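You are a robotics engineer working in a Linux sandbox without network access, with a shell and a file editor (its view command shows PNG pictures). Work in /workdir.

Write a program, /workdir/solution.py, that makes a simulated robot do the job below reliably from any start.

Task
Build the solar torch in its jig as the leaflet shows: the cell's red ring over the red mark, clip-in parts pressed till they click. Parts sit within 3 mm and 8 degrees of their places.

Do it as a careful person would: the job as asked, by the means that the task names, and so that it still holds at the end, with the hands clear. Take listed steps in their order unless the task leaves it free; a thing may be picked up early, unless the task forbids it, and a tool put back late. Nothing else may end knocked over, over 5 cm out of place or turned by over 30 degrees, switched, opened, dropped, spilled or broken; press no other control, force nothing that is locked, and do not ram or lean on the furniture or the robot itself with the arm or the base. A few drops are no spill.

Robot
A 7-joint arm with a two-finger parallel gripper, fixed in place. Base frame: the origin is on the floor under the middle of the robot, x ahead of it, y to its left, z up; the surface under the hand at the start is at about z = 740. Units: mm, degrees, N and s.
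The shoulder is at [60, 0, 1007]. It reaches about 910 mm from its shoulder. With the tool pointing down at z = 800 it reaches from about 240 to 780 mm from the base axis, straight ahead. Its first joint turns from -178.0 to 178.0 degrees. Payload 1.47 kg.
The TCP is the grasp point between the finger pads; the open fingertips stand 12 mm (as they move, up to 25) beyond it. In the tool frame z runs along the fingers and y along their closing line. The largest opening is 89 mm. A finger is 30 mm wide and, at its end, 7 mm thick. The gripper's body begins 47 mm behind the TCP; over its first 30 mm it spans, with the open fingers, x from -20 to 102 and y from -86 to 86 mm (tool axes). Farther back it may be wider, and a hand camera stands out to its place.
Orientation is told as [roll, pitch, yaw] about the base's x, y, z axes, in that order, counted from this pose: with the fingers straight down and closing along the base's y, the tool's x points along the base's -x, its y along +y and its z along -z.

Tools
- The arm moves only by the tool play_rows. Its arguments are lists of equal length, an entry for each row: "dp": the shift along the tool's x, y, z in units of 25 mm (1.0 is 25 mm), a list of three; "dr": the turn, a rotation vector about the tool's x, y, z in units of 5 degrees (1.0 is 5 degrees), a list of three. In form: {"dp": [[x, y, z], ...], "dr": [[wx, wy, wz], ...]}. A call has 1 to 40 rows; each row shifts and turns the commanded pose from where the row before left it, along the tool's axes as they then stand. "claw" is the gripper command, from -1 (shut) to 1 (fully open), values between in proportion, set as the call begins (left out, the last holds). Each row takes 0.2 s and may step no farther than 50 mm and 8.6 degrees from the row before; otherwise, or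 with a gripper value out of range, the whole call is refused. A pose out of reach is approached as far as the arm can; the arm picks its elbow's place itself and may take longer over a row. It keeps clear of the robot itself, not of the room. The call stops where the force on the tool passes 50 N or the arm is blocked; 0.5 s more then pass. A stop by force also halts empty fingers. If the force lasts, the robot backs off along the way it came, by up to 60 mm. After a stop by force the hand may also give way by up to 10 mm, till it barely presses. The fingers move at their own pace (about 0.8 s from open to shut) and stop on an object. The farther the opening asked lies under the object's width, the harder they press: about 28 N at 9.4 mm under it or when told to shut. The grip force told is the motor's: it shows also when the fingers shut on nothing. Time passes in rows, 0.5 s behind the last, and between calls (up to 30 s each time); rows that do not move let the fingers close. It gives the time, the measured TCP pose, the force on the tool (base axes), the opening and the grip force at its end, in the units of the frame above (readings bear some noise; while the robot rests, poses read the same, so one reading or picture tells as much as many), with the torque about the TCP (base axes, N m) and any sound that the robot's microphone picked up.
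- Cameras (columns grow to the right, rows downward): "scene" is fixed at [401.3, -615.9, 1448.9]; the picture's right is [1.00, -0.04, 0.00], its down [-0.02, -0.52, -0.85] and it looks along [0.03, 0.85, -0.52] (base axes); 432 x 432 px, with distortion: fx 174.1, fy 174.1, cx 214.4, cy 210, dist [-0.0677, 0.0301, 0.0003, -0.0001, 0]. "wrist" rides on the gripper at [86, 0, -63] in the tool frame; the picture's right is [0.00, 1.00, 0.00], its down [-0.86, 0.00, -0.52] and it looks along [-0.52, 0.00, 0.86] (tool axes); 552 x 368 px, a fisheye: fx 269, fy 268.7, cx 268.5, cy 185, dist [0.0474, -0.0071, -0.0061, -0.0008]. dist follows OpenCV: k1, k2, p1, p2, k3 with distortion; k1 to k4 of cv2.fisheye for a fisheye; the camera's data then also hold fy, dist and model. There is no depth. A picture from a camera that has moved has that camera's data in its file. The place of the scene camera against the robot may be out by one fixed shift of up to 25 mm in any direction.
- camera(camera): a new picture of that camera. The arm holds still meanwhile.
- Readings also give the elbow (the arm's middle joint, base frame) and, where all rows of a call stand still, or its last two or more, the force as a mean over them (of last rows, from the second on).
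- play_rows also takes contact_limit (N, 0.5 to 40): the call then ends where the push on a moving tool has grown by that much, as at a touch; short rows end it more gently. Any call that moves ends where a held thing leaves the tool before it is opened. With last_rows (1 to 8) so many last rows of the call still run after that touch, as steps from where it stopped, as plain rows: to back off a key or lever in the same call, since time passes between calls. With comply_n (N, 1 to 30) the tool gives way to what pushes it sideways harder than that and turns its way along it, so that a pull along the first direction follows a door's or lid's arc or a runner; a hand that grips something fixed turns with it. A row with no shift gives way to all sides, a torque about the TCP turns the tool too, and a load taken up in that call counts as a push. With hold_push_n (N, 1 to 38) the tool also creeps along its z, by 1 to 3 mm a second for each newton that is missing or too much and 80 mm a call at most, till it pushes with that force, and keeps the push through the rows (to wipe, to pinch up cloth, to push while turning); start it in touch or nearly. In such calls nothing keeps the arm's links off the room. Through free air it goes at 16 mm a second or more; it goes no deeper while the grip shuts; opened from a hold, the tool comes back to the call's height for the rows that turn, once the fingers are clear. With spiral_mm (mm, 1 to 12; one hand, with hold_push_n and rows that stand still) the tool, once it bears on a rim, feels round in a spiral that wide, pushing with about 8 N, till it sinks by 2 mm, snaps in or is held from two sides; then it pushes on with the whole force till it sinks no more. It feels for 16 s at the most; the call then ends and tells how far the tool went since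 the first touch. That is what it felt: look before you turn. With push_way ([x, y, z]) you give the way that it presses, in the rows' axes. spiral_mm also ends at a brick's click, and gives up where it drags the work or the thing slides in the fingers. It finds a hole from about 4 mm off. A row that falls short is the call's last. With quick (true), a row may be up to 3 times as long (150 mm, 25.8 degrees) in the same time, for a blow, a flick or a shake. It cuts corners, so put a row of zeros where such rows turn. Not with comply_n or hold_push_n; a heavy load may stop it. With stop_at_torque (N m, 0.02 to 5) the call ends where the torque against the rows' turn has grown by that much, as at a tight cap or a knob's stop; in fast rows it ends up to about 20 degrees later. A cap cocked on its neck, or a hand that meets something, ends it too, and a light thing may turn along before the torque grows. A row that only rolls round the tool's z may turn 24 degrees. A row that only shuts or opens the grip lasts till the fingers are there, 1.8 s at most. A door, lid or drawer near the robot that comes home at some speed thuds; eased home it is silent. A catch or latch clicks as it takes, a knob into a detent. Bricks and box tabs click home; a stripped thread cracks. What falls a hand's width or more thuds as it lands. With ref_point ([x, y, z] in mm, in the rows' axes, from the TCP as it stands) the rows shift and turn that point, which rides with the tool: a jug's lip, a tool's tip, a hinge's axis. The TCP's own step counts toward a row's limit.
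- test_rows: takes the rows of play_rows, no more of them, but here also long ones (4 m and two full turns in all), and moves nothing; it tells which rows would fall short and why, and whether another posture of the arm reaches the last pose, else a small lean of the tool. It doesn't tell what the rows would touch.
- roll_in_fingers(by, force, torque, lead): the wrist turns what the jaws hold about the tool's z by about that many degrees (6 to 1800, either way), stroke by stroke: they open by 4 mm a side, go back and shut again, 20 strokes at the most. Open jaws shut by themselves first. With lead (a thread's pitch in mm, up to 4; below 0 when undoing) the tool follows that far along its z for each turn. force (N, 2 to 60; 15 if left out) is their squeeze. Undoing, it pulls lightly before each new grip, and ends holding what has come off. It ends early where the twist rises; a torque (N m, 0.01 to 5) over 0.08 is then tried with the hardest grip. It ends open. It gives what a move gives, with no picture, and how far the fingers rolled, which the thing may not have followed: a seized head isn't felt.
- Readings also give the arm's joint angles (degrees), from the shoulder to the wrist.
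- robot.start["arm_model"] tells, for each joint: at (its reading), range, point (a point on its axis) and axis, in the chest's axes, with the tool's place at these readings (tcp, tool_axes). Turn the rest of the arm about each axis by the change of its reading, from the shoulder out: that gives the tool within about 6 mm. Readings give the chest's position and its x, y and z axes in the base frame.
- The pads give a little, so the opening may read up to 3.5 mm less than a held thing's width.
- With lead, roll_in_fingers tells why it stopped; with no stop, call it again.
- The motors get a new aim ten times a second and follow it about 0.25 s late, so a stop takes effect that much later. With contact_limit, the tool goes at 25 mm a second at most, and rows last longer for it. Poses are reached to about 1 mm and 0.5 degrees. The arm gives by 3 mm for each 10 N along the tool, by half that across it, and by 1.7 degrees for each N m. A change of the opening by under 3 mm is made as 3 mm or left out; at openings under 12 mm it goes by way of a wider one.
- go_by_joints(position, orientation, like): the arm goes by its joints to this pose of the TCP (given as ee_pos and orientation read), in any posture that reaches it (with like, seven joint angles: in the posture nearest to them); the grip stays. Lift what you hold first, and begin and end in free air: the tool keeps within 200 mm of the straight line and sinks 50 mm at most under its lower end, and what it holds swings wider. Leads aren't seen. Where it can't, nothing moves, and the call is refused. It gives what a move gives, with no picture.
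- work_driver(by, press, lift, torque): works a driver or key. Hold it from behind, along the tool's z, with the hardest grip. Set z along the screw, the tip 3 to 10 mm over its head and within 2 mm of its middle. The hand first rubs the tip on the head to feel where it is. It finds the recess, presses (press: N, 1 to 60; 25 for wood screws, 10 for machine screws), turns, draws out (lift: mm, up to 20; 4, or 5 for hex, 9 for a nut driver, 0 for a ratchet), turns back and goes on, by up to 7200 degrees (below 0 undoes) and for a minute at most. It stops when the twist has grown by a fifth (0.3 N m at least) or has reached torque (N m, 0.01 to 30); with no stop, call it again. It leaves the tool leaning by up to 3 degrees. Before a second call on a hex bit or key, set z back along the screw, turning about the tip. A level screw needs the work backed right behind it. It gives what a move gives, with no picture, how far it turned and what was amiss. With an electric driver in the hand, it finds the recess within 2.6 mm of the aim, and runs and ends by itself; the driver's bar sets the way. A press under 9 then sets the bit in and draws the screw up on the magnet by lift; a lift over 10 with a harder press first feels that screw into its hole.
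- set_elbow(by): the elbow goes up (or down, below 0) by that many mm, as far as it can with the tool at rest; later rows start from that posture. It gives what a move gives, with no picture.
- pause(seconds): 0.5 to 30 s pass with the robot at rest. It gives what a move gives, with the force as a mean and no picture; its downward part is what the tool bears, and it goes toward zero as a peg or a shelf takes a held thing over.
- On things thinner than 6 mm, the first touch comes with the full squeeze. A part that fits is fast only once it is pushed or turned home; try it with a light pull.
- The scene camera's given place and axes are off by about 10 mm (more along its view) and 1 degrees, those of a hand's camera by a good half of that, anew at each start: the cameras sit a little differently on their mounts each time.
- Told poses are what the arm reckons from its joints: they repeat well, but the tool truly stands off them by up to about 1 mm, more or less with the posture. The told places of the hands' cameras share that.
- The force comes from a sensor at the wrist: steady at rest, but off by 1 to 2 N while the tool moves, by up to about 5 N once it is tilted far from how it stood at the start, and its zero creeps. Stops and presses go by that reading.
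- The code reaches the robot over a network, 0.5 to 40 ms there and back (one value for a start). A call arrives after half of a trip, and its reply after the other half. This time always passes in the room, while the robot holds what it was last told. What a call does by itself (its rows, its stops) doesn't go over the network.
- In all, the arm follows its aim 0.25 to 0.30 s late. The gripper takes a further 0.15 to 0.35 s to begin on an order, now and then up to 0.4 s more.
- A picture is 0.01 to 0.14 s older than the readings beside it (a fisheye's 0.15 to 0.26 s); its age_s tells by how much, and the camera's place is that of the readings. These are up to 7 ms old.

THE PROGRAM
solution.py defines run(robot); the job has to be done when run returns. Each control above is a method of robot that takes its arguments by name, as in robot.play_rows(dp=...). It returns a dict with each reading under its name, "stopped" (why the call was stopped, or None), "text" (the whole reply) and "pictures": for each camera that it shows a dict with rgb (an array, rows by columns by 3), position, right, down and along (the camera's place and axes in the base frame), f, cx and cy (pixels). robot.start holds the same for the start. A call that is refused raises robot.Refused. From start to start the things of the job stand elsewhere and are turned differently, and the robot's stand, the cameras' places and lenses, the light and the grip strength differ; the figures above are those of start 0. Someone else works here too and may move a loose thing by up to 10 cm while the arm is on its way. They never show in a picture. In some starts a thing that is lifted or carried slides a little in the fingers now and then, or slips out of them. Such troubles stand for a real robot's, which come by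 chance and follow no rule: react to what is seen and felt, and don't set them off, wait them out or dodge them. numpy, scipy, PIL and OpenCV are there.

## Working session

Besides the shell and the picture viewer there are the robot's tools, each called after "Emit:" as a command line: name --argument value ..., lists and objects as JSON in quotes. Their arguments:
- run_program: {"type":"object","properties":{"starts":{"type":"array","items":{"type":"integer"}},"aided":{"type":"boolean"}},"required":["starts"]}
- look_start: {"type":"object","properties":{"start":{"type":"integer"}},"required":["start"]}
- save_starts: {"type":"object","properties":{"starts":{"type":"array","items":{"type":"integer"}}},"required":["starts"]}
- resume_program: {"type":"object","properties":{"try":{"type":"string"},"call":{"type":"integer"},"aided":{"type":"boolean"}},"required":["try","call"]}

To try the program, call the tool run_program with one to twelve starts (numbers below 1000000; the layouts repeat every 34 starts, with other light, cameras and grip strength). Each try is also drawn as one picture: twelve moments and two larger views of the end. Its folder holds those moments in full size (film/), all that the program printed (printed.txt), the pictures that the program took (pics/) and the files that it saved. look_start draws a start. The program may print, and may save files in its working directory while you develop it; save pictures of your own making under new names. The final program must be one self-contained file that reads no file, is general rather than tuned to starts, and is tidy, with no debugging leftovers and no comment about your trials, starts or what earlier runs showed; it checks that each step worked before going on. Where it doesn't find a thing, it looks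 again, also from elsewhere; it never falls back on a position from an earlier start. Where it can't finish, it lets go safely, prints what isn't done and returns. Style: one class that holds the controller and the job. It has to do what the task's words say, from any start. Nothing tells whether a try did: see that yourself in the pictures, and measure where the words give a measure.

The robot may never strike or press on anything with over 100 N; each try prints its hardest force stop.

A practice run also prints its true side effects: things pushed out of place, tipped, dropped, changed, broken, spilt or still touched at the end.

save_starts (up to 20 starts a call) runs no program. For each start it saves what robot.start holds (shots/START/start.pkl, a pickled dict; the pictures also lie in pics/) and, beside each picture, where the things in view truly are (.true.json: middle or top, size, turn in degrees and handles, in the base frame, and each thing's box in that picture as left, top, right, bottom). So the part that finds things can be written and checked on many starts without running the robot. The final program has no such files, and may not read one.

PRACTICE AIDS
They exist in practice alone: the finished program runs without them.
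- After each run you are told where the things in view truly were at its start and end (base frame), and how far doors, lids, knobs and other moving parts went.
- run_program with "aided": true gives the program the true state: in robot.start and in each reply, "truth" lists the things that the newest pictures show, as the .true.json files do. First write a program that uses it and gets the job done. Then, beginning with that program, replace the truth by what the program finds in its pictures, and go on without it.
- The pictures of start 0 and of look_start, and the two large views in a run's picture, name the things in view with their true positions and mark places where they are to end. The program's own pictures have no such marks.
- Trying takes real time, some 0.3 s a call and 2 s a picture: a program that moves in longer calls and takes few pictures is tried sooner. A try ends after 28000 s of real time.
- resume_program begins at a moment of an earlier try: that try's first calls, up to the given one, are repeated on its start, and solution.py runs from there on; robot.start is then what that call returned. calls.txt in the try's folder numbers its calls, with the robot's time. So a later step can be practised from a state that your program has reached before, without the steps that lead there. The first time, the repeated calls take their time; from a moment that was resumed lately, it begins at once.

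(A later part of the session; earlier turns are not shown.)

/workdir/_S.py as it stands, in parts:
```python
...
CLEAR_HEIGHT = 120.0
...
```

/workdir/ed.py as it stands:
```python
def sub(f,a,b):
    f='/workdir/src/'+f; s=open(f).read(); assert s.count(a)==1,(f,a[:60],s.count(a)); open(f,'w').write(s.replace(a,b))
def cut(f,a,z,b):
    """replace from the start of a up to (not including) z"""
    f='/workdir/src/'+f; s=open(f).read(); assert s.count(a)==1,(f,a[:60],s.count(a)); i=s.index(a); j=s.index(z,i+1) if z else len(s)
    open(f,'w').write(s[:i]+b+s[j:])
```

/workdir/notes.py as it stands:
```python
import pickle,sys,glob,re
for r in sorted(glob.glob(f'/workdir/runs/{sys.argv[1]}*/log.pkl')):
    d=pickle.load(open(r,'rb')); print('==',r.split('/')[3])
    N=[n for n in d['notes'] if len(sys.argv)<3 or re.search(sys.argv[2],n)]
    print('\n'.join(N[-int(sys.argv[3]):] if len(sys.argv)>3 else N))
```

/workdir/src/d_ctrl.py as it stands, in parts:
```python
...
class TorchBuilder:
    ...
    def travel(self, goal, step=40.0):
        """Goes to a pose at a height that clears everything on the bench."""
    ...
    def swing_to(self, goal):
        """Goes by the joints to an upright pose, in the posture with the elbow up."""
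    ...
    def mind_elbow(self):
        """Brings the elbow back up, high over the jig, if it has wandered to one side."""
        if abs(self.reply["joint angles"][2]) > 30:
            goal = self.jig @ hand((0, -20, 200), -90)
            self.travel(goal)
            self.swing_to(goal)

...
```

```bash
cd /workdir && cat src/e_survey.py
```

```text
    # ------------------------------------------------------------------------------ the survey

    def things(self, *left_out):
        return [(FIGURES[name], frame) for name, frame in self.where.items() if name not in left_out]

    def plan(self, views, images, centre, height, extent, step=2.0):
        """A map from above, merged from an image for each of several views."""
        frame = centre @ shift(z=self.table + height - centre[2, 3])
        ranges = (-extent[0], extent[0]), (-extent[1], extent[1])
        maps = [plan_view(view, image, frame, *ranges, step) for view, image in zip(views, images)]
        return sum(part * seen for part, seen in maps) / (sum(seen for _, seen in maps) + 1e-3)

    def match(self, views, images, outline, centre, height, extent, angles, count=1):
        """The best places for an outline round a centre: the score and the frame on the bench of each."""
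        matches = best_matches(self.plan(views, images, centre, height, extent), outline, angles, count, 2.0)
        corner = centre @ shift(-extent[0], -extent[1], self.table - centre[2, 3])
        return [(score, corner @ pose((2.0 * column, 2.0 * row, 0), angle)) for score, column, row, angle in matches]

    def camera_over(self, point, height, yaw, pitch=0.0, ahead=0.0):
        """The tool's pose with the camera this high over the bench and a point this far ahead of it."""
        goal = hand((0, 0, 0), yaw, pitch)
        eye = np.array([*point[:2], self.table + height]) - ahead * turn([0, 0, yaw])[:, 0]
        goal[:3, 3] = eye - goal[:3, :3] @ CAMERA[:3, 3]
        return goal

    def bench_bearing(self):
        """The direction in which the bench lies, from the pictures of the start."""
        start = self.robot.start
        views = [self.plain_view(start["pictures"]["scene"]),
                 self.wrist_view(start["pictures"]["wrist"], start["ee_pos"], start["finger_gap"])]
        bench = self.plan(views, [cover(view, "bench") for view in views], pose(), 0, (700, 700), 10.0)
        xs, ys = np.meshgrid(np.arange(-700, 700, 10.0), np.arange(-700, 700, 10.0))
        weight = bench * (np.abs(np.hypot(xs, ys) - 550) < 150)
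        return float(np.degrees(np.arctan2((weight * ys).sum(), (weight * xs).sum())))

    def spot_jig(self, views, centre):
        (score, frame), = self.match(views, [cover(view, "grey") for view in views], rectangle(107, 39), centre, 8,
                                     (300, 400), range(0, 180, 3))
        if score < 0.7:
            return None
        plate = self.fit(views[-1:], [self.target(JIG_PLATE, frame, (10, 10, 8, 0, 0, 5))], (8, 5, 3))
        fits = [self.fit(views[-1:], [self.target(JIG, plate.frame @ pose(yaw=yaw), (3, 3, 3, 0, 0, 1))], (2, 2))
                for yaw in (0, 180)]
        best = max(fits, key=lambda fit: fit.score)
        return best.frame if plate.score > 0.4 and best.score > 0.3 else None

    def find_jig(self):
        """Sweeps the bench from above till the jig shows."""
        bearing = self.bench_bearing()
        for count, offset in enumerate((0, 18, -18, 36, -36, 54, -54)):
            centre = pose(yaw=bearing + offset) @ shift(x=600)
            goal = self.camera_over(centre[:3, 3], 320, bearing + offset + 180, 18, -20)
            if count == 0:
                self.swing_to(hand(goal[:3, 3], bearing + 180))
            self.move(goal)
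            found = self.spot_jig([self.look()], centre)
            if found is not None and np.linalg.norm(found[:2, 3] - centre[:2, 3]) < 220:
                self.jig = found @ shift(z=self.table - found[2, 3])
                return
        raise Trouble("the jig was not found")

    def calibrate(self):
        """Looks at the jig from all round, fits the camera's mount and the jig's place, and returns the pictures."""
        middle, views = self.jig[:3, 3], []
        first = heading(self.jig)
        if wrap(first - azimuth(middle)) < 0:
            first += 180
        for yaw, pitch, height, ahead in ((-45, 0, 190, 60), (0, 28, 200, 0), (0, 0, 150, 85), (90, 0, 150, 55),
                                          (90, 28, 200, 0), (180, 0, 150, 85), (180, 28, 200, 0), (225, 0, 190, 60)):
            self.move(self.camera_over(middle, height, first + yaw, pitch, ahead))
            views.append(self.look())
        plate = self.target(JIG_PLATE, self.jig, (20, 20, 0, 0, 0, 5))
        self.fit(views, [plate], (30, 22, 14, 8, 4), calibrate=True)
        jig = self.fit(views, [self.target(JIG, plate.frame, (5, 5, 3, 0, 0, 2))], (4, 3, 2, 2), calibrate=True)
        if jig.score < 0.35:
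            self.mount = CAMERA.copy()
            raise Miss("the camera could not be set up on the jig")
        self.jig, self.table, self.torch = jig.frame, jig.frame[2, 3], jig.frame @ shift(-0.8, 0, 40)
        return views

    def feel_height(self):
        """Touches the jig's plate with the fingertips and corrects the heights that the camera gave."""
        error = self.touch(self.jig @ hand((-25, 0, 8 + tip_depth(0)), 180))
        if abs(error) > 3:
            self.survey()
            raise Miss("something lies on the jig")
        lift = shift(z=error)
        self.mount, self.jig, self.table = inverse(lift) @ self.mount, lift @ self.jig, self.table + error
        self.where, self.torch = {name: lift @ frame for name, frame in self.where.items()}, lift @ self.torch
        self.note("height", round(error, 2))

    def overview(self, y=0):
        """Three pictures from above that cover the kit, or the strip of the bench that lies so far behind the jig."""
        spots = [apply(self.jig, (x, y, 0)) for x in (-190, 0, 190)]
        if np.linalg.norm(spots[0] - self.tool[:3, 3]) > np.linalg.norm(spots[2] - self.tool[:3, 3]):
            spots.reverse()
        self.set_gap(OPEN)
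        views = []
        for spot in spots:
            self.travel(self.camera_over(spot, 300, heading(self.jig) - 90, 18, 105))
            views.append(self.look())
        return views

    def survey(self, closer=()):
        """Finds the holder, the leaflet and the parts that are still loose, and maps what else is on the bench."""
        self.where["jig"] = self.jig
        views = self.find_holder()
        edge = self.where["holder"] @ shift(y=120)
        (_, frame), = self.match(views, [cover(view, "other") for view in views], rectangle(210, 12),
                                 pose(edge[:3, 3], heading(self.jig)), 0, (340, 66), range(-9, 10))
        self.where["leaflet"] = frame @ shift(y=-14)
        loose = [name for name in ("yellow shell", "green shell", "push button", "reflector") if name not in self.done]
        self.where = {name: frame for name, frame in self.where.items() if name not in loose}
        for name in loose:
            fits = self.spot(name, views + list(closer) * (name in ROUND), self.jig, BENCH)
            if fits:
                self.where[name] = fits[0].frame
        self.map_bench(views)
        return views

    def find_holder(self):
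        """Looks over the kit, from more places if need be, till the holder shows; returns the pictures."""
        views = []
        for y in (0, 60, -130):
            views += self.overview(y)
            (score, frame), = self.match(views, [cover(view, "grey") for view in views], rectangle(120, 45),
                                         self.jig @ shift(y=160), 14, (280, 160), range(-24, 25, 3))
            holder = self.fit(views, [self.target(HOLDER, frame, (8, 8, 0, 0, 0, 4))], (8, 5, 3, 2))
            if score >= 0.6 and holder.score >= 0.3:
                self.where["holder"] = holder.frame
                self.where.update({name: holder.frame @ spec.home for name, spec in PARTS.items()
                                   if spec.home is not None and name not in self.taken})
                return views
        raise Trouble("the parts holder was not found")

    def map_bench(self, views):
        """Notes where the bench is bare, and where things stand that are no part of the job."""
        xs, ys = np.meshgrid(np.arange(-400, 400, 4.0), np.arange(-260, 260, 4.0))
        self.cells = apply(self.jig, np.dstack([xs, ys, 0 * xs]))
        maps = [[plan_view(view, image, self.jig, (-400, 400), (-260, 260), 4.0)[0]
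                 for image in (cover(view, "bench") * view.clear, unknown(view, self.things()))] for view in views]
        self.bare = cv2.medianBlur((np.max([bench for bench, _ in maps], 0) > 0.5).astype(np.uint8), 3)
        strange = (1 - self.bare) * (np.max([new for _, new in maps], 0) > 0.5)
        for figure, frame in self.things():
            local = apply(inverse(frame), self.cells)
            for body in figure.bulk:
                low, high = body.corners.min(0)[:2] - 14, body.corners.max(0)[:2] + 14
                strange[((local[..., :2] > low) & (local[..., :2] < high)).all(2)] = 0
        strange = cv2.morphologyEx(strange, cv2.MORPH_OPEN, np.ones((4, 4))) * (ys > -120)
        outline = self.cells[(strange - cv2.erode(strange, np.ones((3, 3)))) > 0]
        self.clutter = np.vstack([outline + UP * height for height in (5, 20, 38)])

    # --------------------------------------------------------------------------- finding a part

    def evidence(self, name, views):
        """For each picture, an image of what speaks for a part: its colour, or else edges that nothing explains."""
        colours = PARTS[name].colours
        if not colours:
            return [unexplained(view, self.things(name), name == "lens") for view in views]
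        alike = [(FIGURES[other], frame) for other, frame in self.where.items() if other != name and (
            other == "leaflet" or other in PARTS and colours[0] in PARTS[other].colours and other not in self.done)]
        return [tint(view, colours) * unknown(view, alike) * (0.6 + 0.4 * unknown(view, self.things(name)))
                for view in views]

    def spot(self, name, views, centre, extent):
        """The fits of a part at the places where it may lie in these pictures, the likeliest first."""
        spec, fields = PARTS[name], self.evidence(name, views)
        images = fields if spec.colours else [np.linalg.norm(field, axis=2) for field in fields]
        angles = [0] if name in ROUND else range(0, 180, 4)
        blobs = [(score * self.belonging(name, frame), frame)
                 for score, frame in self.match(views, images, spec.outline, centre, 14, extent, angles, 24)]
        fits = []
        for score, frame in sorted(blobs, key=lambda blob: -blob[0])[:5]:
            near = best_views(views, frame[:3, 3] + 14 * UP)
            if score >= 0.05 and len(near) > (name in self.astray):
                close = [views[k] for k in near]
                fit = self.best_fit(name, close, self.guesses(name, close, [fields[k] for k in near], frame))
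                fit.rank = score ** 0.25 * fit.score * self.belonging(name, fit.frame)
                fits.append(fit)
        return sorted((fit for fit in fits if fit.rank > 0.1), key=lambda fit: -fit.rank)

    def guesses(self, name, views, fields, blob):
        """Rough frames of a part that shows as a blob on the map of the bench."""
        spec, astray = PARTS[name], name in self.astray
        corners = np.vstack([body.corners for body in spec.figure.bulk])
        if not spec.colours:
            start = scatter(corners, blob[:3, 3], 50 if astray else 18, 50, 0)
            return search_circles(views, fields, spec.circles, start)
        flips = (0, 180) if "shell" in name else (0, 90) if name == "switch board" else (0,)
        floors = {self.support(apply(blob, (x, y, 0))) for x, y in [(0, 0)] + spec.outline * astray}
        frames = [blob @ pose((x, 0, z), yaw) @ spec.rest for x, z, yaw in product((-7, 0, 7), floors, flips)]
        if not astray:
            return frames
        points = self.insides(name)
        start = scatter(corners, blob[:3, 3], 60, 15 if "shell" in name else 50, 35)
        middle, found = shift(z=points[:, 2].mean()), search_filled(views, fields, points, start)
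        if "shell" in name:
            found += [along_axis((frame @ middle)[:3, 3], frame[:3, 0]) @ inverse(middle) for frame in found]
        frames += [frame @ pose(yaw=yaw) for frame in found for yaw in flips]
        return frames + [frame @ turned_over(spec.figure) for frame in frames if spec.under]

    @staticmethod
    def insides(name):
        return inner_points(PARTS[name].figure.bulk[:1 + ("shell" in name)])

    def best_fit(self, name, views, guesses):
        """The best fit from several rough places, shaken a little so that it settles on the right edges."""
        best = max((self.refine(name, views, guess) for guess in guesses), key=lambda fit: fit.score)
        if name == "reflector" or name in self.astray:
            for nudge in NUDGES[2 * ("shell" not in name):]:
                best = max(best, self.refine(name, views, best.frame @ nudge), key=lambda fit: fit.score)
        return best

    def belonging(self, name, frame):
        """From 0 to 1: how likely a thing at this place is the part and not a like one of a neighbouring kit."""
        x, y, _ = apply(inverse(self.jig), frame[:3, 3])
        shares = (1, 0.1, 0) if name == "lens" else (1, 0.3, 0) if name in ROUND else (1, 0.8, 0.5)
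        return 1.0 if y < -120 else np.interp(abs(x), (262, 290, 360), shares) * (y < 260)

    def support(self, point):
        """The height over the bench of the plate or pocket that lies under a point."""
        for name, middle, half, top in FLOORS:
            if (np.abs(apply(inverse(self.where[name]), point)[:2] - middle) < half).all():
                return top
        return 0

    def refine(self, name, views, frame, free=True):
        """Fits a part to the pictures from a rough place; one that has gone astray may lie in any way."""
        spec, astray = PARTS[name], name in self.astray
        figure = spec.under if frame[2, 2] < 0 and spec.under else spec.figure
        screens = [(FIGURES[other], self.where[other]) for other in ("jig", "holder", "green shell", "yellow shell")
                   if other in self.where and other not in self.done and not ("shell" in name and "shell" in other)]
        if name == "reflector":
            target = self.target(figure, frame, (3, 3, 3, 0, 8, 8), frame)
        elif free and astray and len(views) > 1:
            target = self.target(figure, frame, (4, 4, 4, 8 * (name not in SPINNING), 6, 4), frame)
        else:
            rise = 3 * (name in ROUND and len(views) > 1)
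            target = self.target(figure, frame, (5, 5, rise, 0, 0, 4 * (name not in ROUND)))
        fit = self.fit(views, [target], (7, 4, 2.5, 2)[name == "reflector":], screens)
        if name in SPINNING:
            fit.frame = along_axis(fit.frame[:3, 3], fit.frame[:3, 0])
        if name == "lens" and astray:
            fit.score = self.glassy(views, fit)
        corners = apply(fit.frame, np.vstack([body.corners for body in figure.bulk]))
        foot, highest = corners[corners[:, 2].argmin()], 60 if astray else 20
        height = foot[2] - self.table - self.support(foot)
        fit.score *= np.interp(height, (-10, -4, highest, highest + 15), (0, 1, 1, 0))
        if spec.mark and figure is spec.figure and (astray and len(views) > 1 or name == "reflector"):
            telling = fit.matched[depth_in(spec.mark, fit.points) > 0]
            fit.score *= min(1, (telling.sum() + 1) / (len(telling) + 4) / 0.4)
        if astray and spec.colours:
            colours = [tint(view, spec.colours) for view in views]
            share = np.mean(sorted(filled(views, colours, apply(fit.frame, self.insides(name))))[-2:])
            fit.score = (share * fit.score) ** (0.5 if figure is spec.figure and figure is not PANEL else 0.9)
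        if astray:
            inside = apply(inverse(self.jig) @ fit.frame, self.insides(name))
            fit.score *= np.interp(max(depth_in(body, inside).max() for body in JIG.bulk), (2.5, 5), (1, 0.3))
        if astray and name == "switch board":       # its black switch shows from above alone
            middle = apply(fit.frame, [(x, y, 10.5 * (figure is BOARD)) for x, y in rectangle(4.3, 4.3)])
            black = filled(views, [cover(view, "black") for view in views], middle)
            fit.score *= np.sqrt(min(1, 0.3 + max(black)) if figure is BOARD else 1 - np.mean(black))
        if any(np.linalg.norm((fit.frame - frame)[:3, 3]) < 12 for frame in self.vacant):
            fit.score = 0.0
        return fit

    def glassy(self, views, fit):
        """How much a fit looks like the lens: a rim round a grey face. Seen edge on, any straight line would pass."""
        inside = apply(fit.frame, np.vstack([hoop(0, radius, None, count=16).points for radius in (13, 20)]))
        found, count, greys = 0, 0, []
        for view, matched in zip(views, fit.per_view):
            eye, at = view.pose[:3, 3], pixels(view, inside)
            face = abs(unit(eye - fit.frame[:3, 3]) @ fit.frame[:3, 0])
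            found, count = found + face * matched.sum(), count + face * len(matched)
            shown = (sample(view.clear, at) > 0.9) & ~concealed(self.things("lens"), inside, eye)
            greys.extend(sample(cover(view, "grey"), at)[shown])
        return found / max(40, count) * sum(greys) / max(1, len(greys))

    @staticmethod
    def ring_ahead(views, frame):
        """Whether a cell's red ring lies on the side to which the x of its frame points."""
        half = np.vstack([hoop(x, 6, None, count=8).points for x in range(10, 32, 2)])
        ahead, behind = (sum(filled(views, [cover(view, "orange") for view in views], apply(frame, half * way)))
                         for way in (1, -1))
        return ahead > behind

    def blue_above(self, views, frame):
        """Whether a panel's blue face, and not its black back, lies on the side to which the z of its frame points."""
        blue = [cover(view, "blue") - 0.25 for view in views]       # glare may hide the blue in one of the pictures
        facing = [unit(view.pose[:3, 3] - frame[:3, 3]) @ frame[:3, 2] for view in views]
        return np.dot(facing, filled(views, blue, apply(frame, self.insides("solar panel")))) > 0

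    def settled(self, name, views, fit):
        """The final frame of a fit: level where the part seems to lie flat, and turned the right way round."""
        frame, rest, over = fit.frame, PARTS[name].rest, turned_over(FIGURES[name])
        if name == "push button" and frame[:3, 2] @ self.where.get(name, rest)[:3, 2] < 0:     # its ends look alike
            frame = frame @ over
        if name == "solar panel" and name in self.astray and not self.blue_above(views, frame):
            frame = frame @ over
        if name in self.astray and name != "reflector":
            if name in ("solar panel", "push button") and frame[2, 2] < 0:
                rest = over
            lying = frame @ inverse(rest)
            floor = max(self.support(apply(lying, (x, y, 0))) for x, y in rectangle(6, 6))
            level = pose((*lying[:2, 3], self.table + floor), heading(lying)) @ rest
            if lying[2, 2] > np.cos(np.radians(11)) and abs(level[2, 3] - frame[2, 3]) < 2.2:
                frame = self.refine(name, views, level, free=False).frame
        if name == "cell":
            return frame if self.ring_ahead(views, frame) else frame @ pose(yaw=180)
        before = self.where.get(name, self.torch) if name == "lens" else self.torch
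        if name in ("switch board", "lens", "solar panel") and frame[:3, 0] @ before[:3, 0] < 0:
            return frame @ pose(yaw=180)
        return frame

    def view_of(self, point, yaw, ahead):
        """A picture from the upright hand with a point this far ahead of the camera."""
        for height in (183, 220, 260, 300):
            goal = self.camera_over(point, height, yaw, 0, ahead)
            if abs(wrist_angle(goal)) > 160:
                goal = self.camera_over(point, height, yaw + 180, 0, ahead)
            if self.passes([goal]):
                break
        self.travel(goal)
        return self.look()

    def close_views(self, name, frame):
        if name == "reflector" or name in self.astray:
            yaws = heading(self.jig) - 90 + np.array([-115, 0, 115]) * np.copysign(1, wrist_angle(self.tool))
            return [self.view_of(apply(frame, (-8 * (name == "reflector"), 0, 0)), yaw, 80) for yaw in yaws]
        if name == "push button":
            yaws = heading(self.jig) - 90 + np.array([-90, 90]) * np.copysign(1, wrist_angle(self.tool))
            return [self.view_of(frame[:3, 3], yaw, 60) for yaw in yaws]
        ahead = {"lens": 90, "green shell": 70, "yellow shell": 70}.get(name, 40)
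        return [self.view_of(frame[:3, 3], heading(frame) + self.side(name), ahead)]

    @staticmethod
    def side(name):
        """The hand's yaw against a part: the camera stands over the torch's head, but over its body for the lens."""
        return 0 if name == "lens" else 180

    def nests(self, name, views, lead):
        """Rough frames of a part that may have come down on the torch or the holder, where it makes a poor blob."""
        spec, fields, seat = PARTS[name], self.evidence(name, views), self.torch @ PARTS[name].seat
        nests = [] if spec.home is None else [self.where["holder"] @ spec.home]
        if np.linalg.norm((seat - lead)[:2, 3]) < 60:
            nests += [shift(z=z) @ seat for z in (0, 4, 8)] + self.guesses(name, views, fields, shift(z=-8) @ seat)
        if name == "lens":
            spots = apply(self.where["holder"], list(product(range(30, 120, 2), range(-45, 45, 2), [16])))
            nests += search_circles(views, fields, spec.circles, (spots, np.array([spec.rest[:3, :3]] * len(spots))))
        return nests

    def identify(self, name, views, lead):
        """The best fit of a part at a rough place or round about it."""
        guesses = [lead] + (self.nests(name, views, lead) if name in self.astray else [])
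        fits = [self.best_fit(name, views, guesses)]
        if name in self.astray or fits[0].score < PARTS[name].sure + 0.2 * (len(views) > 2):
            fits += self.spot(name, views, pose(lead[:3, 3]), (150, 150))[:1]
        for fit in fits:
            fit.score *= self.belonging(name, fit.frame) ** 0.25
        return max(fits, key=lambda fit: fit.score)

    def find(self, name):
        """A part's exact frame. It looks where the part was last seen, then round about, then over the whole bench."""
        leads = [self.where[name]] if name in self.where else []
        sweeps = [self.survey, partial(self.overview, -130), partial(self.overview, 60)]
        self.set_gap(OPEN)
        self.mind_elbow()
        for _ in range(22):
            if not leads:
                if not sweeps:
                    break
                self.astray.add(name)
                leads = [fit.frame for fit in self.spot(name, sweeps.pop(0)(), self.jig, BENCH)[:3]]
                leads.append(self.torch @ PARTS[name].seat)
            lead = leads.pop(0)
            views = self.close_views(name, lead)
            best = self.identify(name, views, lead)
            sure = PARTS[name].sure * (0.8, 0.88, 1, 1)[len(sweeps)]       # a half hidden part shows less well
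            swung = len(views) == 1 and abs(heading(inverse(lead) @ best.frame)) > 25
            self.note("looked", name, round(best.score, 2), sh(inverse(self.jig) @ best.frame))
            if swung or np.linalg.norm((best.frame - lead)[:2, 3]) > 25:
                if best.score > 0.7 * PARTS[name].sure:
                    leads.insert(0, best.frame)
            elif best.score >= sure:
                self.where[name] = self.settled(name, views, best)
                return self.where[name]
        raise Trouble(f"the {name} was not found")
```

```bash
cd /workdir && cat src/f_handle.py src/g_job.py src/z_run.py
```

```text
    # ------------------------------------------------------------------------ choosing a grip

    def surroundings(self, left_out, extra):
        """All that the hand must not touch."""
        bench = [box((-450, 450), (-300, 300), (-20, 0))], self.jig
        things = [(figure.bulk, frame) for figure, frame in self.things(*left_out)]
        return gather([bench, *things, *extra], self.clutter)

    def choose(self, grips, world, best=None):
        """The grip with the most merit: room round the hand, as far as it is of use, less its cost."""
        hands, worlds = {}, {}
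        for grip in sorted(grips, key=lambda grip: grip.cost):
            needed = (-np.inf if best is None else best.merit) + grip.cost / 20
            if needed >= ENOUGH_ROOM:
                break
            width, grip.room = grip.hold.width, ENOUGH_ROOM
            if id(grip.hold) not in worlds:
                worlds[id(grip.hold)] = world([(grip.hold.avoid, grip.part)])
            for gap in (grip.opening, width):
                if gap not in hands:
                    hands[gap] = gather([(gripper(gap), pose())])
                if grip.room > needed:
                    grip.room = min(grip.room, distance(worlds[id(grip.hold)], hands[gap], grip.tool))
            if grip.room > needed and self.overhangs(grip.tool):
                grip.room -= 0.5
            if grip.room > needed and self.reachable(grip.tool):
                best, grip.merit = grip, grip.room - grip.cost / 20
        return best

    def overhangs(self, goal):
        """Whether the hand's body comes to stand over things of another job, which may be tall."""
        points = np.vstack([self.clutter + UP * height for height in (55, 110)])
        return any((depth_in(body, apply(inverse(tool), points)) > -8).any()
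                   for tool in (goal, self.backed(goal)) for body in gripper(OPEN)[6:])

    def reachable(self, goal):
        """Whether the arm can lean the hand into a pose."""
        if lean_of(goal) < 12:
            return True
        above = self.backed(goal)
        path = self.path_to(above, 60) + self.path_to(goal, 60, above)
        path = path[::-1][::len(path) // 40 + 1][::-1]
        reply = self.robot.test_rows(**self.rows(path))
        return "would fall short" not in reply

    def backed(self, goal):
        """A pose drawn back along the fingers, towards the height for travel."""
        return goal @ shift(z=np.clip((self.table + CLEAR_HEIGHT - goal[2, 3]) / min(goal[2, 2], -0.1), -90, -20))

    def grip(self, cost, tool, part, hold, spare, direct=False, rise=0.0):
        """A pose of the tool at a hold on a part's frame, with the spare opening on the way there.

        A direct grip can set the part in the torch. With a rise, the fingers begin so much higher and feel their way.
        """
        tool, wrist = shift(z=rise) @ tool, abs(wrist_angle(tool))
        cost += lean_of(tool) / 30 + (12 - spare) / 3 + wrist / 400 + max(0, wrist - 150) ** 2 / 40
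        cost += sum(np.interp(np.linalg.norm((tool - old)[:3, 3]), (3, 15, 25), (15, 11, 0))
                    for old in self.failed if abs(tool[:3, 1] @ old[:3, 1]) > 0.95)
        return SimpleNamespace(cost=cost, tool=tool, part=part, hold=hold, opening=hold.width + spare, direct=direct,
                               rise=rise)

    def direct_grips(self, name, frame):
        """The grips square to a part that can set it in the torch."""
        spec, grips = PARTS[name], []
        hold, astray, depth = spec.grip, name in self.astray, tip_depth(spec.grip.width) - OVERLAP
        slides = (0, -10, 10) if "shell" in name else (0, -6, 6) if astray and name in ("cell", "solar panel") else (0,)
        highs = (0, 8) if name == "green shell" else (RISE / 2,) if astray and name == "lens" else (0,)
        for like, side, slide, high, spare in product(spec.likes, (0, 180), slides, highs, (12, 7)):
            part = frame @ like
            square = part @ hold.frame @ hand((slide, 0, high + depth), self.side(name) + side)
            if lean_of(square) < 45 and not (name == "reflector" and overreach(square)):
                tool = within_reach(square)
                askew = abs(np.degrees(tool[:3, 1] @ square[:3, 2])) * (name not in SPINNING)
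                flips = name == "lens" and like[0, 0] < 0
                cost = side / 180 + abs(slide) / 5 + high + askew + 3 * abs(tool[2, 1]) + 15 * flips
                grips.append(self.grip(cost, tool, part, hold, spare, True, RISE * (astray and hold.thin)))
        return grips

    def other_grips(self, name, frame):
        """Slanted and off-centre grips at any hold. The part then has to be laid down and taken again."""
        spec, grips = PARTS[name], []
        for (number, hold), slant, side, offset in product(enumerate(spec.holds), np.arange(-180, 180, 7.5), (0, 180),
                                                           (0, -6, 6, -11, 11, -13.5, 13.5)):
            if (abs(offset) in (6, 11) if hold.thin else abs(offset) > 11 or slant % 15) or (
                    name == "lens" and not (abs(slant) <= 45 or 60 < abs(slant) <= 90)):
                continue
            depth = (1.5 if hold.thin else OVERLAP) - tip_depth(hold.width)
            grasp = hold.frame @ hand((0, 0, 0), 0, slant) @ pose(yaw=side) @ shift(offset, 0, depth)
            parts = [frame @ like for like in spec.likes]
            parts = [part for part in parts if lean_of(part @ grasp) <= LEAN and not overreach(part @ grasp)]
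            if not parts:
                continue
            if name == "lens":      # held from its face it can't go into its slot, but only to a freer place
                laying = 40 / (1 + len(self.failed)) ** 2 if abs(slant) > 45 else abs(slant) / 10
            else:
                laying = min(cost for cost, _ in layings(spec, inverse(grasp), hold))
            for part, spare in product(parts, (12, 6)):
                cost = 20 + number / 2 + laying + abs(offset) / 10 + 3 * abs((part @ grasp)[2, 1])
                grips.append(self.grip(cost, part @ grasp, part, hold, spare, rise=RISE * hold.thin))
        return grips

    def plan_grip(self, name, frame, *left_out):
        """The best grip for a part, were some other things out of the way."""
        world = partial(self.surroundings, (name, *left_out))
        best = self.choose(self.direct_grips(name, frame), world)
        if best is None or best.merit < ENOUGH_ROOM - 1:
            best = self.choose(self.other_grips(name, frame), world, best)
        if best is None:
            raise Trouble(f"the hand can't get at the {name}")
        return best

    def pushes(self, name):
        """Pushes with shut fingers along a plate that get a part past its end: merit, first and last pose of each."""
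        frame, bodies = self.where[name], FIGURES[name].bulk
        world, part, shut = self.surroundings((name,), []), gather([(bodies, pose())]), gather([(gripper(0), pose())])
        for plate, yaw in product(("jig", "holder"), (0, 180)):
            way = pose((*frame[:2, 3], lowest(bodies, frame)), heading(self.where[plate]) + yaw)
            back = apply(inverse(way) @ frame, part.points)[:, 0].min()
            length = 135 - back - (frame - self.where[plate])[:3, 3] @ way[:3, 0]
            moves = [shift(*way[:3, 0] * share) for share in np.linspace(0, length, 12)]
            rooms = [distance(world, part, shift(z=3) @ move @ frame) for move in moves]
            if length < 20 or way[2, 3] > self.table + 17 or min(rooms) < min(0, rooms[0]) - 1.5:
                continue
            for lean, aside in product((0, -8, 8, -16, 16), (0, -2, 2, -4, 4)):
                first = easier(way @ shift(back - 19, aside, RISE + 1) @ rolled(lean) @ hand((0, 0, tip_depth(0)), 0))
                room = min(ENOUGH_ROOM, *(distance(world, shut, move @ first) for move in moves))
                if room > 0.5 and not overreach(moves[-1] @ first):
                    yield room - length / 200 - abs(aside) / 20 - abs(lean) / 80, first, moves[-1] @ first

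    def push_free(self, name):
        """Pushes a part out of a narrow place, if there is a way; tells whether it did."""
        merit, first, last = max(self.pushes(name), key=lambda push: push[0], default=(None,) * 3)
        if merit is None:
            return False
        self.note("push", name, round(merit, 1), sh(inverse(self.jig) @ first), sh(inverse(self.jig) @ last))
        self.set_gap(0)
        self.travel(shift(z=20) @ first)
        self.align(shift(z=20) @ first)
        self.feel(shift(z=-2 * RISE) @ first, 2)
        start = shift(z=0.8) @ self.tool
        self.move(start)
        self.feel(shift(z=start[2, 3] - last[2, 3]) @ last, 6, 4)
        self.where[name] = shift(*(self.tool - start)[:2, 3]) @ self.where[name]
        self.failed.clear()
        self.move(shift(z=20) @ self.tool, 5)
        return True

    # ------------------------------------------------------------------------ holding a part

    def pick(self, name, grip):
        """Takes a part and lifts it."""
        self.note("grip", name, round(grip.room, 1), round(grip.cost, 1), grip.direct, grip.hold.width, grip.opening, sh(inverse(grip.part) @ grip.tool), round(lean_of(grip.tool)))
        if grip.room < -3:
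            self.astray.add(name)
            raise Miss(f"the fingers have no room at the {name}")
        self.failed.append(grip.tool)
        self.set_gap(grip.opening)
        self.travel(self.backed(grip.tool))
        self.move(grip.tool @ shift(z=-45), 15)
        frame = self.where[name]
        last = self.refine(name, [self.look()], frame)
        self.note("last look", sh(inverse(frame) @ last.frame), round(last.score, 2))
        if max(last.score, last.share) < 0.5 * PARTS[name].sure or np.linalg.norm((last.frame - frame)[:3, 3]) > 4:
            raise Miss(f"the {name} is no longer where it was")
        if not self.close_on(grip, PARTS[name].squeeze):
            self.vacant += [frame] * (name == "lens" and name in self.astray and grip.direct)
            self.astray.add(name)
            raise Miss(f"the fingers did not get hold of the {name}")
        self.holding = SimpleNamespace(name=name, hold=grip.hold, width=grip.hold.width, direct=grip.direct,
                                       frame=squared(inverse(self.tool) @ grip.part, grip.hold))
        self.failed.clear()
        self.taken.add(name)
        self.astray.discard(name)
        del self.where[name]
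        self.move(shift(z=25) @ self.tool, 5)
        self.check_grip()

    def close_on(self, grip, squeeze):
        """Feels the open fingers down round a part and shuts them; tells whether they hold it."""
        width, self.zero = grip.hold.width, self.force.copy()
        if self.feel(grip.tool @ shift(z=-6), step=3):
            return False
        self.align(grip.tool @ shift(z=-6))
        met = self.feel(grip.tool, step=1.5)
        if met and self.tool[2, 3] > grip.tool[2, 3] + 1.5:
            return False
        if met or grip.rise:
            sweep = tip_depth(width) - tip_depth(grip.opening)      # the fingertips reach further as they shut
            if not met:
                self.feel(shift(z=-1.5 * grip.rise) @ grip.tool @ shift(z=sweep), step=0.7)
            self.move(self.tool @ shift(z=-sweep))
        self.set_gap(width - squeeze)
        self.play([], 2)
        if not self.grips(width):
            self.set_gap(grip.opening)
        return self.grips(width)

    def pinches(self):
        """Whether anything at all is between the fingers."""
        return self.reply["finger_force"] > 5 and self.gap > 2

    def grips(self, width):
        return self.pinches() and -3.5 < self.gap - width < 2.5

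    def check_grip(self):
        if not self.grips(self.holding.width):
            raise Miss(f"the {self.holding.name} has slipped")

    def check_held(self):
        """Looks at the held part, and follows it if it has slid down or swung between the fingers."""
        self.check_grip()
        held, view = self.holding, self.look()
        spec, swings = PARTS[held.name], held.name in SWINGING or not held.direct
        if held.width < 15:
            view.rgb = 24 * np.sqrt(view.rgb)       # a small part lies in the shadow of the fingers
        pivot, slack, fits = shift(z=tip_depth(self.gap) - 4), (1, 0.5, 2.5, 0.3, 4 if swings else 0.3, 0.3), []
        for drop, swing in product((0, 3, 6), (0, -7, 7, -14, 14, -21, 21) if swings else (0,)):
            start = pivot @ pose((0, 0, drop), pitch=swing) @ inverse(pivot) @ held.frame
            fit = self.fit([view], [self.target(spec.in_hand or spec.figure, start, slack, pivot, True)])
            slide = inverse(pivot) @ fit.frame @ inverse(held.frame) @ pivot
            fit.drop, fit.swing = slide[2, 3], abs(turn_vector(slide[:3, :3])[1])
            fits.append(fit)
        best = max(fits, key=lambda fit: fit.score - 0.02 * abs(fit.drop) - 0.006 * fit.swing)
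        self.note("held", held.name, round(best.drop, 1), round(best.swing, 1), round(best.score, 2))
        if best.score < 0.2:
            raise Miss(f"the {held.name} does not sit right in the fingers")
        if best.drop > 2 or best.swing > 3.5:
            held.frame = best.frame
        if held.name == "reflector" and abs(elevation(held.frame[:3, 0])) > 8:
            raise Miss("the reflector has swung in the fingers")

    def release(self, room=9.0):
        """Opens the fingers a little and draws them back."""
        self.set_gap(max(self.gap, self.holding.width) + room)
        self.holding = None
        self.move(self.tool @ shift(z=-35), 5)

    def free_spot(self, length):
        """The place on the bare bench, in front of the jig, with the most room round a part of this length."""
        bare = self.bare.copy()
        for figure, frame in self.things():
            for body in figure.bulk:
                corners = (apply(inverse(self.jig) @ frame, body.corners)[:, :2] + [400, 260]) / 4
                cv2.fillConvexPoly(bare, cv2.convexHull(corners.astype(np.int32)), 0)
        bare = cv2.erode(bare, np.ones((1, max(1, int(length - 40) // 4))))
        room = 4 * cv2.distanceTransform(bare, cv2.DIST_L2, 5)
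        away = np.linalg.norm(apply(inverse(self.jig @ shift(y=-105)), self.cells) * [1, 2, 0], axis=2)
        return self.cells.reshape(-1, 3)[np.argmax(np.minimum(room, 65) - 0.1 * away)]

    def set_aside(self):
        """Lays what the hand holds on the bare bench. The lens goes back into its slot in the holder."""
        held, world = self.holding, partial(self.surroundings, ())
        spec = PARTS[held.name]
        if held.name == "lens" and self.grips(held.width) and abs(held.frame[2, 0]) < 0.85:
            slots = [self.where["holder"] @ spec.home @ pose(yaw=yaw) for yaw in (0, 180)]
            place = self.choose([self.grip(0, shift(z=7) @ slot @ inverse(held.frame), slot, held.hold, 9)
                                 for slot in slots], world)
            if place is not None and self.lower_into(place.part, 7.5):
                self.astray.add(held.name)
                return self.release()
        spot = self.free_spot(np.ptp(spec.outline, axis=0)[0])
        options = [self.grip(cost + number // 2, pose(spot, heading(self.jig) + yaw) @ tool, pose(), held.hold, 9)
                   for cost, tool in layings(spec, held.frame, held.hold)
                   for number, yaw in enumerate((0, 180, 45, 135, 225, 315))]
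        goal = (self.choose(options, world) or options[0]).tool
        self.note("aside", sh(inverse(self.jig) @ goal @ held.frame), round(lean_of(goal)))
        self.travel(shift(z=30) @ goal, 25)
        self.align(shift(z=30) @ goal, 0.5, 3)
        if not self.pinches():
            raise Miss(f"the {held.name} has left the fingers")
        self.zero = self.force.copy()
        self.feel(shift(z=2) @ goal, 2, 3) or self.feel(shift(z=-9) @ goal, 1.5, 0.7)
        self.where[held.name] = self.tool @ held.frame
        tilted = (self.where[held.name] @ inverse(spec.rest))[2, 2] < 0.99
        if tilted or spec.home is not None or not self.grips(held.width):
            self.astray.add(held.name)
        self.release()

    def lower_into(self, seat, gate):
        """Lowers the held part into a seat, feeling round where it stands on something; tells whether it went in."""
        held = self.holding
        spec = PARTS[held.name]
        self.travel(shift(z=spec.hover + 22) @ seat @ inverse(held.frame), 25)
        for count, (dx, dy) in enumerate(SEARCH):
            self.check_held()
            goal = seat @ shift(dx, dy) @ inverse(held.frame)
            self.zero = self.force.copy()
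            if self.feel(shift(z=spec.hover) @ goal, step=3):
                raise Miss(f"the {held.name} met something over its seat")
            self.align(shift(z=spec.hover) @ goal)
            self.zero = self.force.copy()
            self.feel(shift(z=-2.5) @ goal)
            self.check_grip()
            height = (self.tool @ held.frame)[2, 3] - seat[2, 3]
            tips = apply(self.tool, [(x, 0, tip_depth(self.gap)) for x in (-15, 15)])[:, 2].min() - self.torch[2, 3]
            self.note("lowered", dx, dy, sh(inverse(seat) @ self.tool @ held.frame), round(tips, 1), self.reply.get("heard"))
            if height < gate or (spec.ledge is not None and -2.6 < tips - spec.ledge < 1.2 + 0.25 * count):
                self.move(shift(z=0.4) @ self.tool)
                self.where[held.name] = seat
                return True
            self.move(shift(z=spec.hover + 5 - height) @ self.tool, 3)
        return False

    def take(self, name):
        """Finds a part and picks it up. If the fingers lack room, it first moves a loose neighbour or the part."""
        grip = self.plan_grip(name, self.find(name))
        for other in LOOSE:
            if grip.merit < 1 and other != name and other in self.where and other not in self.done:
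                if self.plan_grip(name, self.where[name], other).merit > grip.merit + 0.7:
                    self.put_away(other)
                    grip = self.plan_grip(name, self.find(name))
        if name in self.astray and (grip.room < 0 or len(self.failed) > 2) and self.push_free(name):
            grip = self.plan_grip(name, self.find(name))
        self.pick(name, grip)

    def put_away(self, name):
        self.pick(name, self.plan_grip(name, self.find(name)))
        self.set_aside()

    def fetch(self, name):
        """Takes a part in a grip that can set it in the torch."""
        for _ in range(8):
            self.take(name)
            if self.holding.direct:
                return
            self.set_aside()
        raise Trouble(f"the {name} could not be turned for the torch")

    # ---------------------------------------------------------------------------- the assembly

    def clear_jig(self):
        """Puts aside the small parts that lie on the jig or close by it."""
        room = gather([([box((-112, 112), (-50, 50), (0, 60))], self.jig)])
        for name in ("reflector", "push button"):
            if name in self.where and distance(room, gather([(FIGURES[name].bulk, pose())]), self.where[name]) < 8:
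                self.put_away(name)
        self.feel_height()

    def measure_torch(self, shell):
        """Looks where the torch stands, as it has a little play in the jig, and returns the picture."""
        self.set_gap(OPEN)
        view = self.view_of(apply(self.torch, (20, 0, 0)), heading(self.torch) + 180, 65)
        inside = [(PARTS[name].figure, self.torch @ PARTS[name].seat) for name in self.done
                  if list(PARTS).index(name) > list(PARTS).index(shell)]
        target = self.target(PARTS[shell].figure, self.torch, (1.5, 1.5, 0, 0, 0, 0.7))
        fit = self.fit([view], [target], (4, 2.5, 2), inside)
        self.note("torch", sh(inverse(self.jig) @ fit.frame), round(fit.score, 2))
        if fit.score > 0.4:
            self.torch = fit.frame
        return view

    def insert(self, name):
        if not self.lower_into(self.torch @ PARTS[name].seat, PARTS[name].gate):
            raise Miss(f"the {name} does not go into its seat")
        self.vacant.clear()
        self.release()

    def lies_in_seat(self, name, frame, height):
        """Whether a part's frame is that of its seat, or stands straight over it by no more than a height."""
        off = inverse(self.torch @ PARTS[name].seat) @ frame
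        skew = min(np.linalg.norm(turn_vector((off @ like)[:3, :3])) for like in PARTS[name].likes)
        return np.linalg.norm(off[:2, 3]) < 2.5 and off[2, 3] < height and skew < (10 if name == "push button" else 6)

    def stands_home(self, name):
        """Touches a part from above, presses a clip-in part till it clicks, and tells whether it is down."""
        spec, down = PARTS[name], True
        for x, top, yaw in spec.tops:
            height = first = self.touch(self.torch @ hand((x, 0, top + tip_depth(0)), yaw))
            if spec.clips and height < 9:
                height -= self.press(36)
            self.note("top", name, round(first, 1), round(height, 1), self.snaps)
            self.move(shift(z=14) @ self.tool, 5)
            down &= abs(height) < 1.7
            if first < -3.5 and x == spec.tops[0][0]:
                self.vacant.append(self.torch @ spec.seat)
        return down and (self.snaps > 0 or not spec.clips)

    def looks_home(self, name):
        """Whether a picture shows the part in its seat."""
        view = self.measure_torch("yellow shell" if "yellow shell" in self.done + [name] else "green shell")
        seat = self.torch @ PARTS[name].seat
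        fit = self.fit([view], [self.target(PARTS[name].figure, seat, (2, 2, 1, 1, 2, 2))], (4, 2.5, 2))
        self.note("seated", name, sh(inverse(seat) @ fit.frame), round(fit.score, 2))
        if name == "cell":
            return self.ring_ahead([view], seat)
        return bool(PARTS[name].tops) or (fit.score > 0.3 and self.lies_in_seat(name, fit.frame, 2))

    def install(self, name):
        """Sets a part in the torch, unless it has come to lie there already, and checks that it is home."""
        there = name in self.astray and self.lies_in_seat(name, self.find(name), 7 if PARTS[name].clips else 1.7)
        if not there:
            self.fetch(name)
            self.insert(name)
        if not (self.stands_home(name) and self.looks_home(name)):
            self.astray.add(name)
            if there and name == "push button" and not self.snaps:      # only one of its ends clips in
                self.where[name] = self.where[name] @ turned_over(BUTTON)
            raise Miss(f"the {name} is not home")
        self.done.append(name)
        self.where.update({other: self.torch @ PARTS[other].seat for other in self.done})

    # --------------------------------------------------------------------------------- the job

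    def set_up(self):
        """Finds the jig, sets the camera up on it and surveys the bench."""
        self.find_jig()
        self.survey(self.calibrate())

    def free_hand(self):
        """Lays down what the hand still holds and draws it back from the bench."""
        held = self.holding
        if held is not None and not self.pinches():
            lost = self.tool @ held.frame
            self.where[held.name] = pose((*lost[:2, 3], self.table), heading(lost)) @ PARTS[held.name].rest
            self.astray.add(held.name)
            self.holding = None
        if self.tool[2, 3] < self.table + CLEAR_HEIGHT - 20:
            self.move(self.backed(self.tool), 10)
        if self.holding is not None:
            self.set_aside()

    def attempt(self, step, *arguments):
        """Does a step; after a mishap it frees the hand and begins the step anew."""
        for _ in range(12):
            try:
                self.free_hand()
                return step(*arguments)
            except (Miss, self.robot.Refused) as mishap:
                print(f"Trying again: {mishap}.")
        raise Trouble("a step failed again and again")

    def build(self):
        """Does the job. However it ends, the hand lays down what it holds and draws clear."""
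        try:
            self.attempt(self.set_up)
            self.attempt(self.clear_jig)
            for name in PARTS:
                self.snaps, self.vacant = 0, []
                self.attempt(self.install, name)
            print("The torch is built.")
        except Exception as trouble:
            print(f"Stopped: {trouble}. Not fitted: {', '.join(name for name in PARTS if name not in self.done)}.")
        try:
            self.attempt(self.set_gap, OPEN)
            self.move(shift(z=50) @ self.tool)
        except (Trouble, self.robot.Refused) as trouble:
            print(f"The hand could not be drawn clear: {trouble}.")


def run(robot):
    TorchBuilder(robot).build()
```

```bash
cd /workdir && cat build.sh res.py body.py; cat mkfinal.py; ls runs | tail -20
```

```text
#!/bin/bash
# dev build: production source (without its run) + hooks + body.py
cd /workdir; cat $(ls src/*.py | grep -v z_run) devhook.py devlib.py ${1:-body.py} > solution.py; python3 -m py_compile solution.py
# res.py RUN MARK [part] [all]: builds a dev solution that goes on from a mark of an earlier run (finds the mark by the call's time)
import sys,pickle,os,glob
jobs={}
for a in sys.argv[1:]:
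    run,mark=a.split(':'); d=pickle.load(open(f'runs/{run}/log.pkl','rb'))
    mark=[m for m in d['marks'] if m.startswith(mark)][0]
    n=d['marks'][mark][0]; t=[r['time'] for k,_,_,r in d['trace'] if k<=n and 'time' in r][-1]
    jobs[run,mark]=t; print(run,mark,'call',n,'t',t)
open('body.py','w').write(f'''JOBS={jobs!r}
def run(robot):
    b=Dev(robot); (run,mark),_=min(JOBS.items(),key=lambda j:abs(j[1]-robot.start['time'])+np.linalg.norm(_pk.load(open('/workdir/runs/'+j[0][0]+'/log.pkl','rb'))['marks'][j[0][1]][1]['tool'][:3,3]-b.tool[:3,3]))
    b.restore(run,mark); b.vacant=[]; b.read(robot.start); b.aim=b.tool.copy()
    name=mark[5:] if mark.startswith('drop ') else [p for p in PARTS if p not in b.done][0]
    try: b.snaps=0; b.attempt(b.install,name); print('OK',name)
    except Trouble as e: print('FAILED',e)
    finally: b.dump()
''')
os.system('./build.sh body.py')
def run(robot):
    print(robot.start['joint angles'],robot.start['elbow'])
    for by in (300,300):
        r=robot.set_elbow(by=by); print(r['joint angles'],r['elbow'],r['ee_pos'],r['orientation'],r['time'],r['text'][:150].split('\n')[0])
import glob,re
s=''.join(open(f).read() for f in sorted(glob.glob('/workdir/src/*.py')))
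s=s.replace('    def note(self, *words):\n        pass\n\n','')
s=re.sub(r'(?m)^ +self\.note\(.*\n','',s)
open('/workdir/final.py','w').write(s)
for k,l in enumerate(s.split('\n')):
    if len(l)>120: print(k+1,len(l),l.strip()[:70])
063_start1004
063_start1005
063_start1006
063_start1007
063_start1008
063_start1009
063_start1010
063_start1011
064_start1011
065_start1011
066_start1011
067_start207
067_start213
067_start222
067_start225
068_start207
069_start225
070_start222
071_start225
072_start225
```

```bash
cd /workdir && PYTHONPATH=. python3 - <<'E'
from ed import *
sub('d_ctrl.py','''            self.travel(goal)
            self.swing_to(goal)
''','''            try:
                self.travel(goal)
            except Miss:        # with a joint at its end, only the way by the joints is left
                if self.tool[2, 3] < self.table + CLEAR_HEIGHT - 20:
                    raise
            self.swing_to(goal)
''')
sub('e_survey.py','''        self.mind_elbow()
        for _ in range(22):
            if not leads:
''','''        for _ in range(22):
            self.mind_elbow()
            if not leads:
''')
E
grep -n "CLEAR_HEIGHT =" src/*.py
python3 res.py "067_start225:drop solar"; ls runs/069_start225 | head; sed -n 645,656p runs/069_start225/calls.txt | cut -c1-200
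```

```text
src/a_head.py:25:CLEAR_HEIGHT = 120.0
067_start225 drop solar panel call 590 t 1291.9
calls.txt
film
film.png
log.pkl
pics
printed.txt
solution.py
645 1441.0 s play_rows
646 1442.0 s play_rows
647 1442.9 s play_rows
648 1443.9 s play_rows
649 1444.8 s play_rows
650 1445.7 s play_rows
651 1446.7 s play_rows
```

Emit:
resume_program --try "069_start225" --call 651 --aided true

```text
start 225: the program ran to its end; ended at 1753 s after 105 calls; force stops 0; side effects: none; picture: runs/073_start225/film.png
truly, at the start (base frame, mm): green torch shell middle [393.0, -569.0, 751.0], turned -107.0 degrees; switch board middle [173.0, -643.0, 769.0], turned 175.0 degrees; reflector cup middle [51.0, -558.0, 753.0], turned 170.0 degrees; torch lens middle [65.0, -625.0, 766.0], turned 175.0 degrees; torch cell middle [247.0, -605.0, 758.0], turned -5.0 degrees; yellow torch shell middle [-37.0, -614.0, 753.0], turned -97.0 degrees; narrow solar panel middle [243.0, -651.0, 764.0], turned 175.0 degrees; push button middle [109.0, -641.0, 760.0], turned -115.0 degrees; blue terminal block middle [-129.0, -502.0, 755.0], turned 180.0 degrees; relay middle [-130.0, -557.0, 761.0], turned 180.0 degrees; yellow fuse middle [-179.0, -502.0, 755.0], turned 180.0 degrees; capacitor middle [-130.0, -612.0, 765.0], turned -180.0 degrees; grey terminal block middle [-179.0, -557.0, 755.0], turned 180.0 degrees; torch parts holder middle [170.0, -622.0, 759.0], turned 175.0 degrees; component holder middle [-180.0, -557.0, 746.0], turned -180.0 degrees; green terminal block middle [-230.0, -502.0, 755.0], turned 0.0 degrees
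truly, at the end (base frame, mm): green torch shell middle [178.0, -508.0, 768.0], turned -180.0 degrees; yellow torch shell middle [178.0, -508.0, 793.0], turned 180.0 degrees; narrow solar panel middle [103.0, -558.0, 753.0], turned 170.0 degrees; push button middle [109.0, -642.0, 760.0], turned -115.0 degrees; torch parts holder middle [170.0, -623.0, 759.0], turned 175.0 degrees; mirror disc middle [486.0, -472.0, 748.0], turned -180.0 degrees; torch leaflet middle [147.0, -825.0, 873.0], turned -177.0 degrees; thumb bolt middle [501.0, -673.0, 814.0], turned -180.0 degrees; blue terminal block middle [-129.0, -502.0, 755.0], turned 180.0 degrees; light bar middle [546.0, -567.0, 769.0], turned -180.0 degrees; relay middle [-130.0, -557.0, 761.0], turned 180.0 degrees; capacitor middle [-130.0, -612.0, 765.0], turned -180.0 degrees; lantern globe middle [568.0, -472.0, 777.0], turned 180.0 degrees; light bar holder middle [567.0, -567.0, 749.0], turned -180.0 degrees; thumb bolt middle [553.0, -673.0, 814.0], turned -180.0 degrees; light bar middle [588.0, -567.0, 769.0], turned -180.0 degrees
FAILED the solar panel was not found
```

```bash
cd /workdir && python3 notes.py 073 | cut -c1-170 | tail -40; ls runs/073_start225/pics | head -80 | tr '\n' ' '
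```

```text
== 073_start225
599 looked solar panel 0.5 (74.5 51.8 12.7 y-10.2 p0.3 r-81.6)
611 looked solar panel 0.32 (74.6 53.6 20.8 y172.4 p-21.2 r-97.6)
619 looked solar panel 0.48 (67.0 56.1 14.5 y169.0 p-3.6 r68.1)
625 looked solar panel 0.51 (74.7 54.3 12.9 y169.7 p-0.4 r-96.7)
631 looked solar panel 0.37 (77.3 48.3 27.8 y-162.5 p-56.1 r57.1)
637 looked solar panel 0.48 (73.8 49.9 12.6 y169.9 p1.2 r88.6)
643 looked solar panel 0.53 (73.7 50.0 12.4 y169.9 p0.4 r90.1)
655 looked solar panel 0.48 (75.1 54.7 12.9 y169.5 p1.1 r-98.7)
663 looked solar panel 0.31 (315.7 66.4 89.2 y-28.7 p77.2 r60.1)
669 looked solar panel 0.32 (-65.7 143.9 22.9 y-5.8 p-0.8 r-17.6)
675 looked solar panel 0.34 (64.6 57.5 11.8 y169.5 p-3.3 r59.8)
687 looked solar panel 0.32 (71.3 49.3 30.0 y178.9 p-29.0 r71.5)
695 looked solar panel 0.41 (73.3 53.1 20.6 y-10.6 p15.5 r90.9)
695 !! Trouble the solar panel was not found
717_wrist.json 717_wrist.png 719_wrist.json 719_wrist.png 721_wrist.json 721_wrist.png 723_wrist.json 723_wrist.png 725_wrist.json 725_wrist.png 727_wrist.json 727_wrist.png 729_wrist.json 729_wrist.png 731_wrist.json 731_wrist.png 733_wrist.json 733_wrist.png 737_wrist.json 737_wrist.png 740_wrist.json 740_wrist.png 742_wrist.json 742_wrist.png 744_wrist.json 744_wrist.png 746_wrist.json 746_wrist.png 748_wrist.json 748_wrist.png 750_wrist.json 750_wrist.png 752_wrist.json 752_wrist.png 754_wrist.json 754_wrist.png 756_wrist.json 756_wrist.png 758_wrist.json 758_wrist.png 760_wrist.json 760_wrist.png 762_wrist.json 762_wrist.png 764_wrist.json 764_wrist.png 766_wrist.json 766_wrist.png 769_wrist.json 769_wrist.png 771_wrist.json 771_wrist.png 773_wrist.json 773_wrist.png 775_wrist.json 775_wrist.png 777_wrist.json 777_wrist.png 779_wrist.json 779_wrist.png 783_wrist.json 783_wrist.png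 785_wrist.json 785_wrist.png 787_wrist.json 787_wrist.png 789_wrist.json 789_wrist.png 791_wrist.json 791_wrist.png 793_wrist.json 793_wrist.png 795_wrist.json 795_wrist.png 797_wrist.json 797_wrist.png 800_wrist.json 800_wrist.png 802_wrist.json 802_wrist.png 
```

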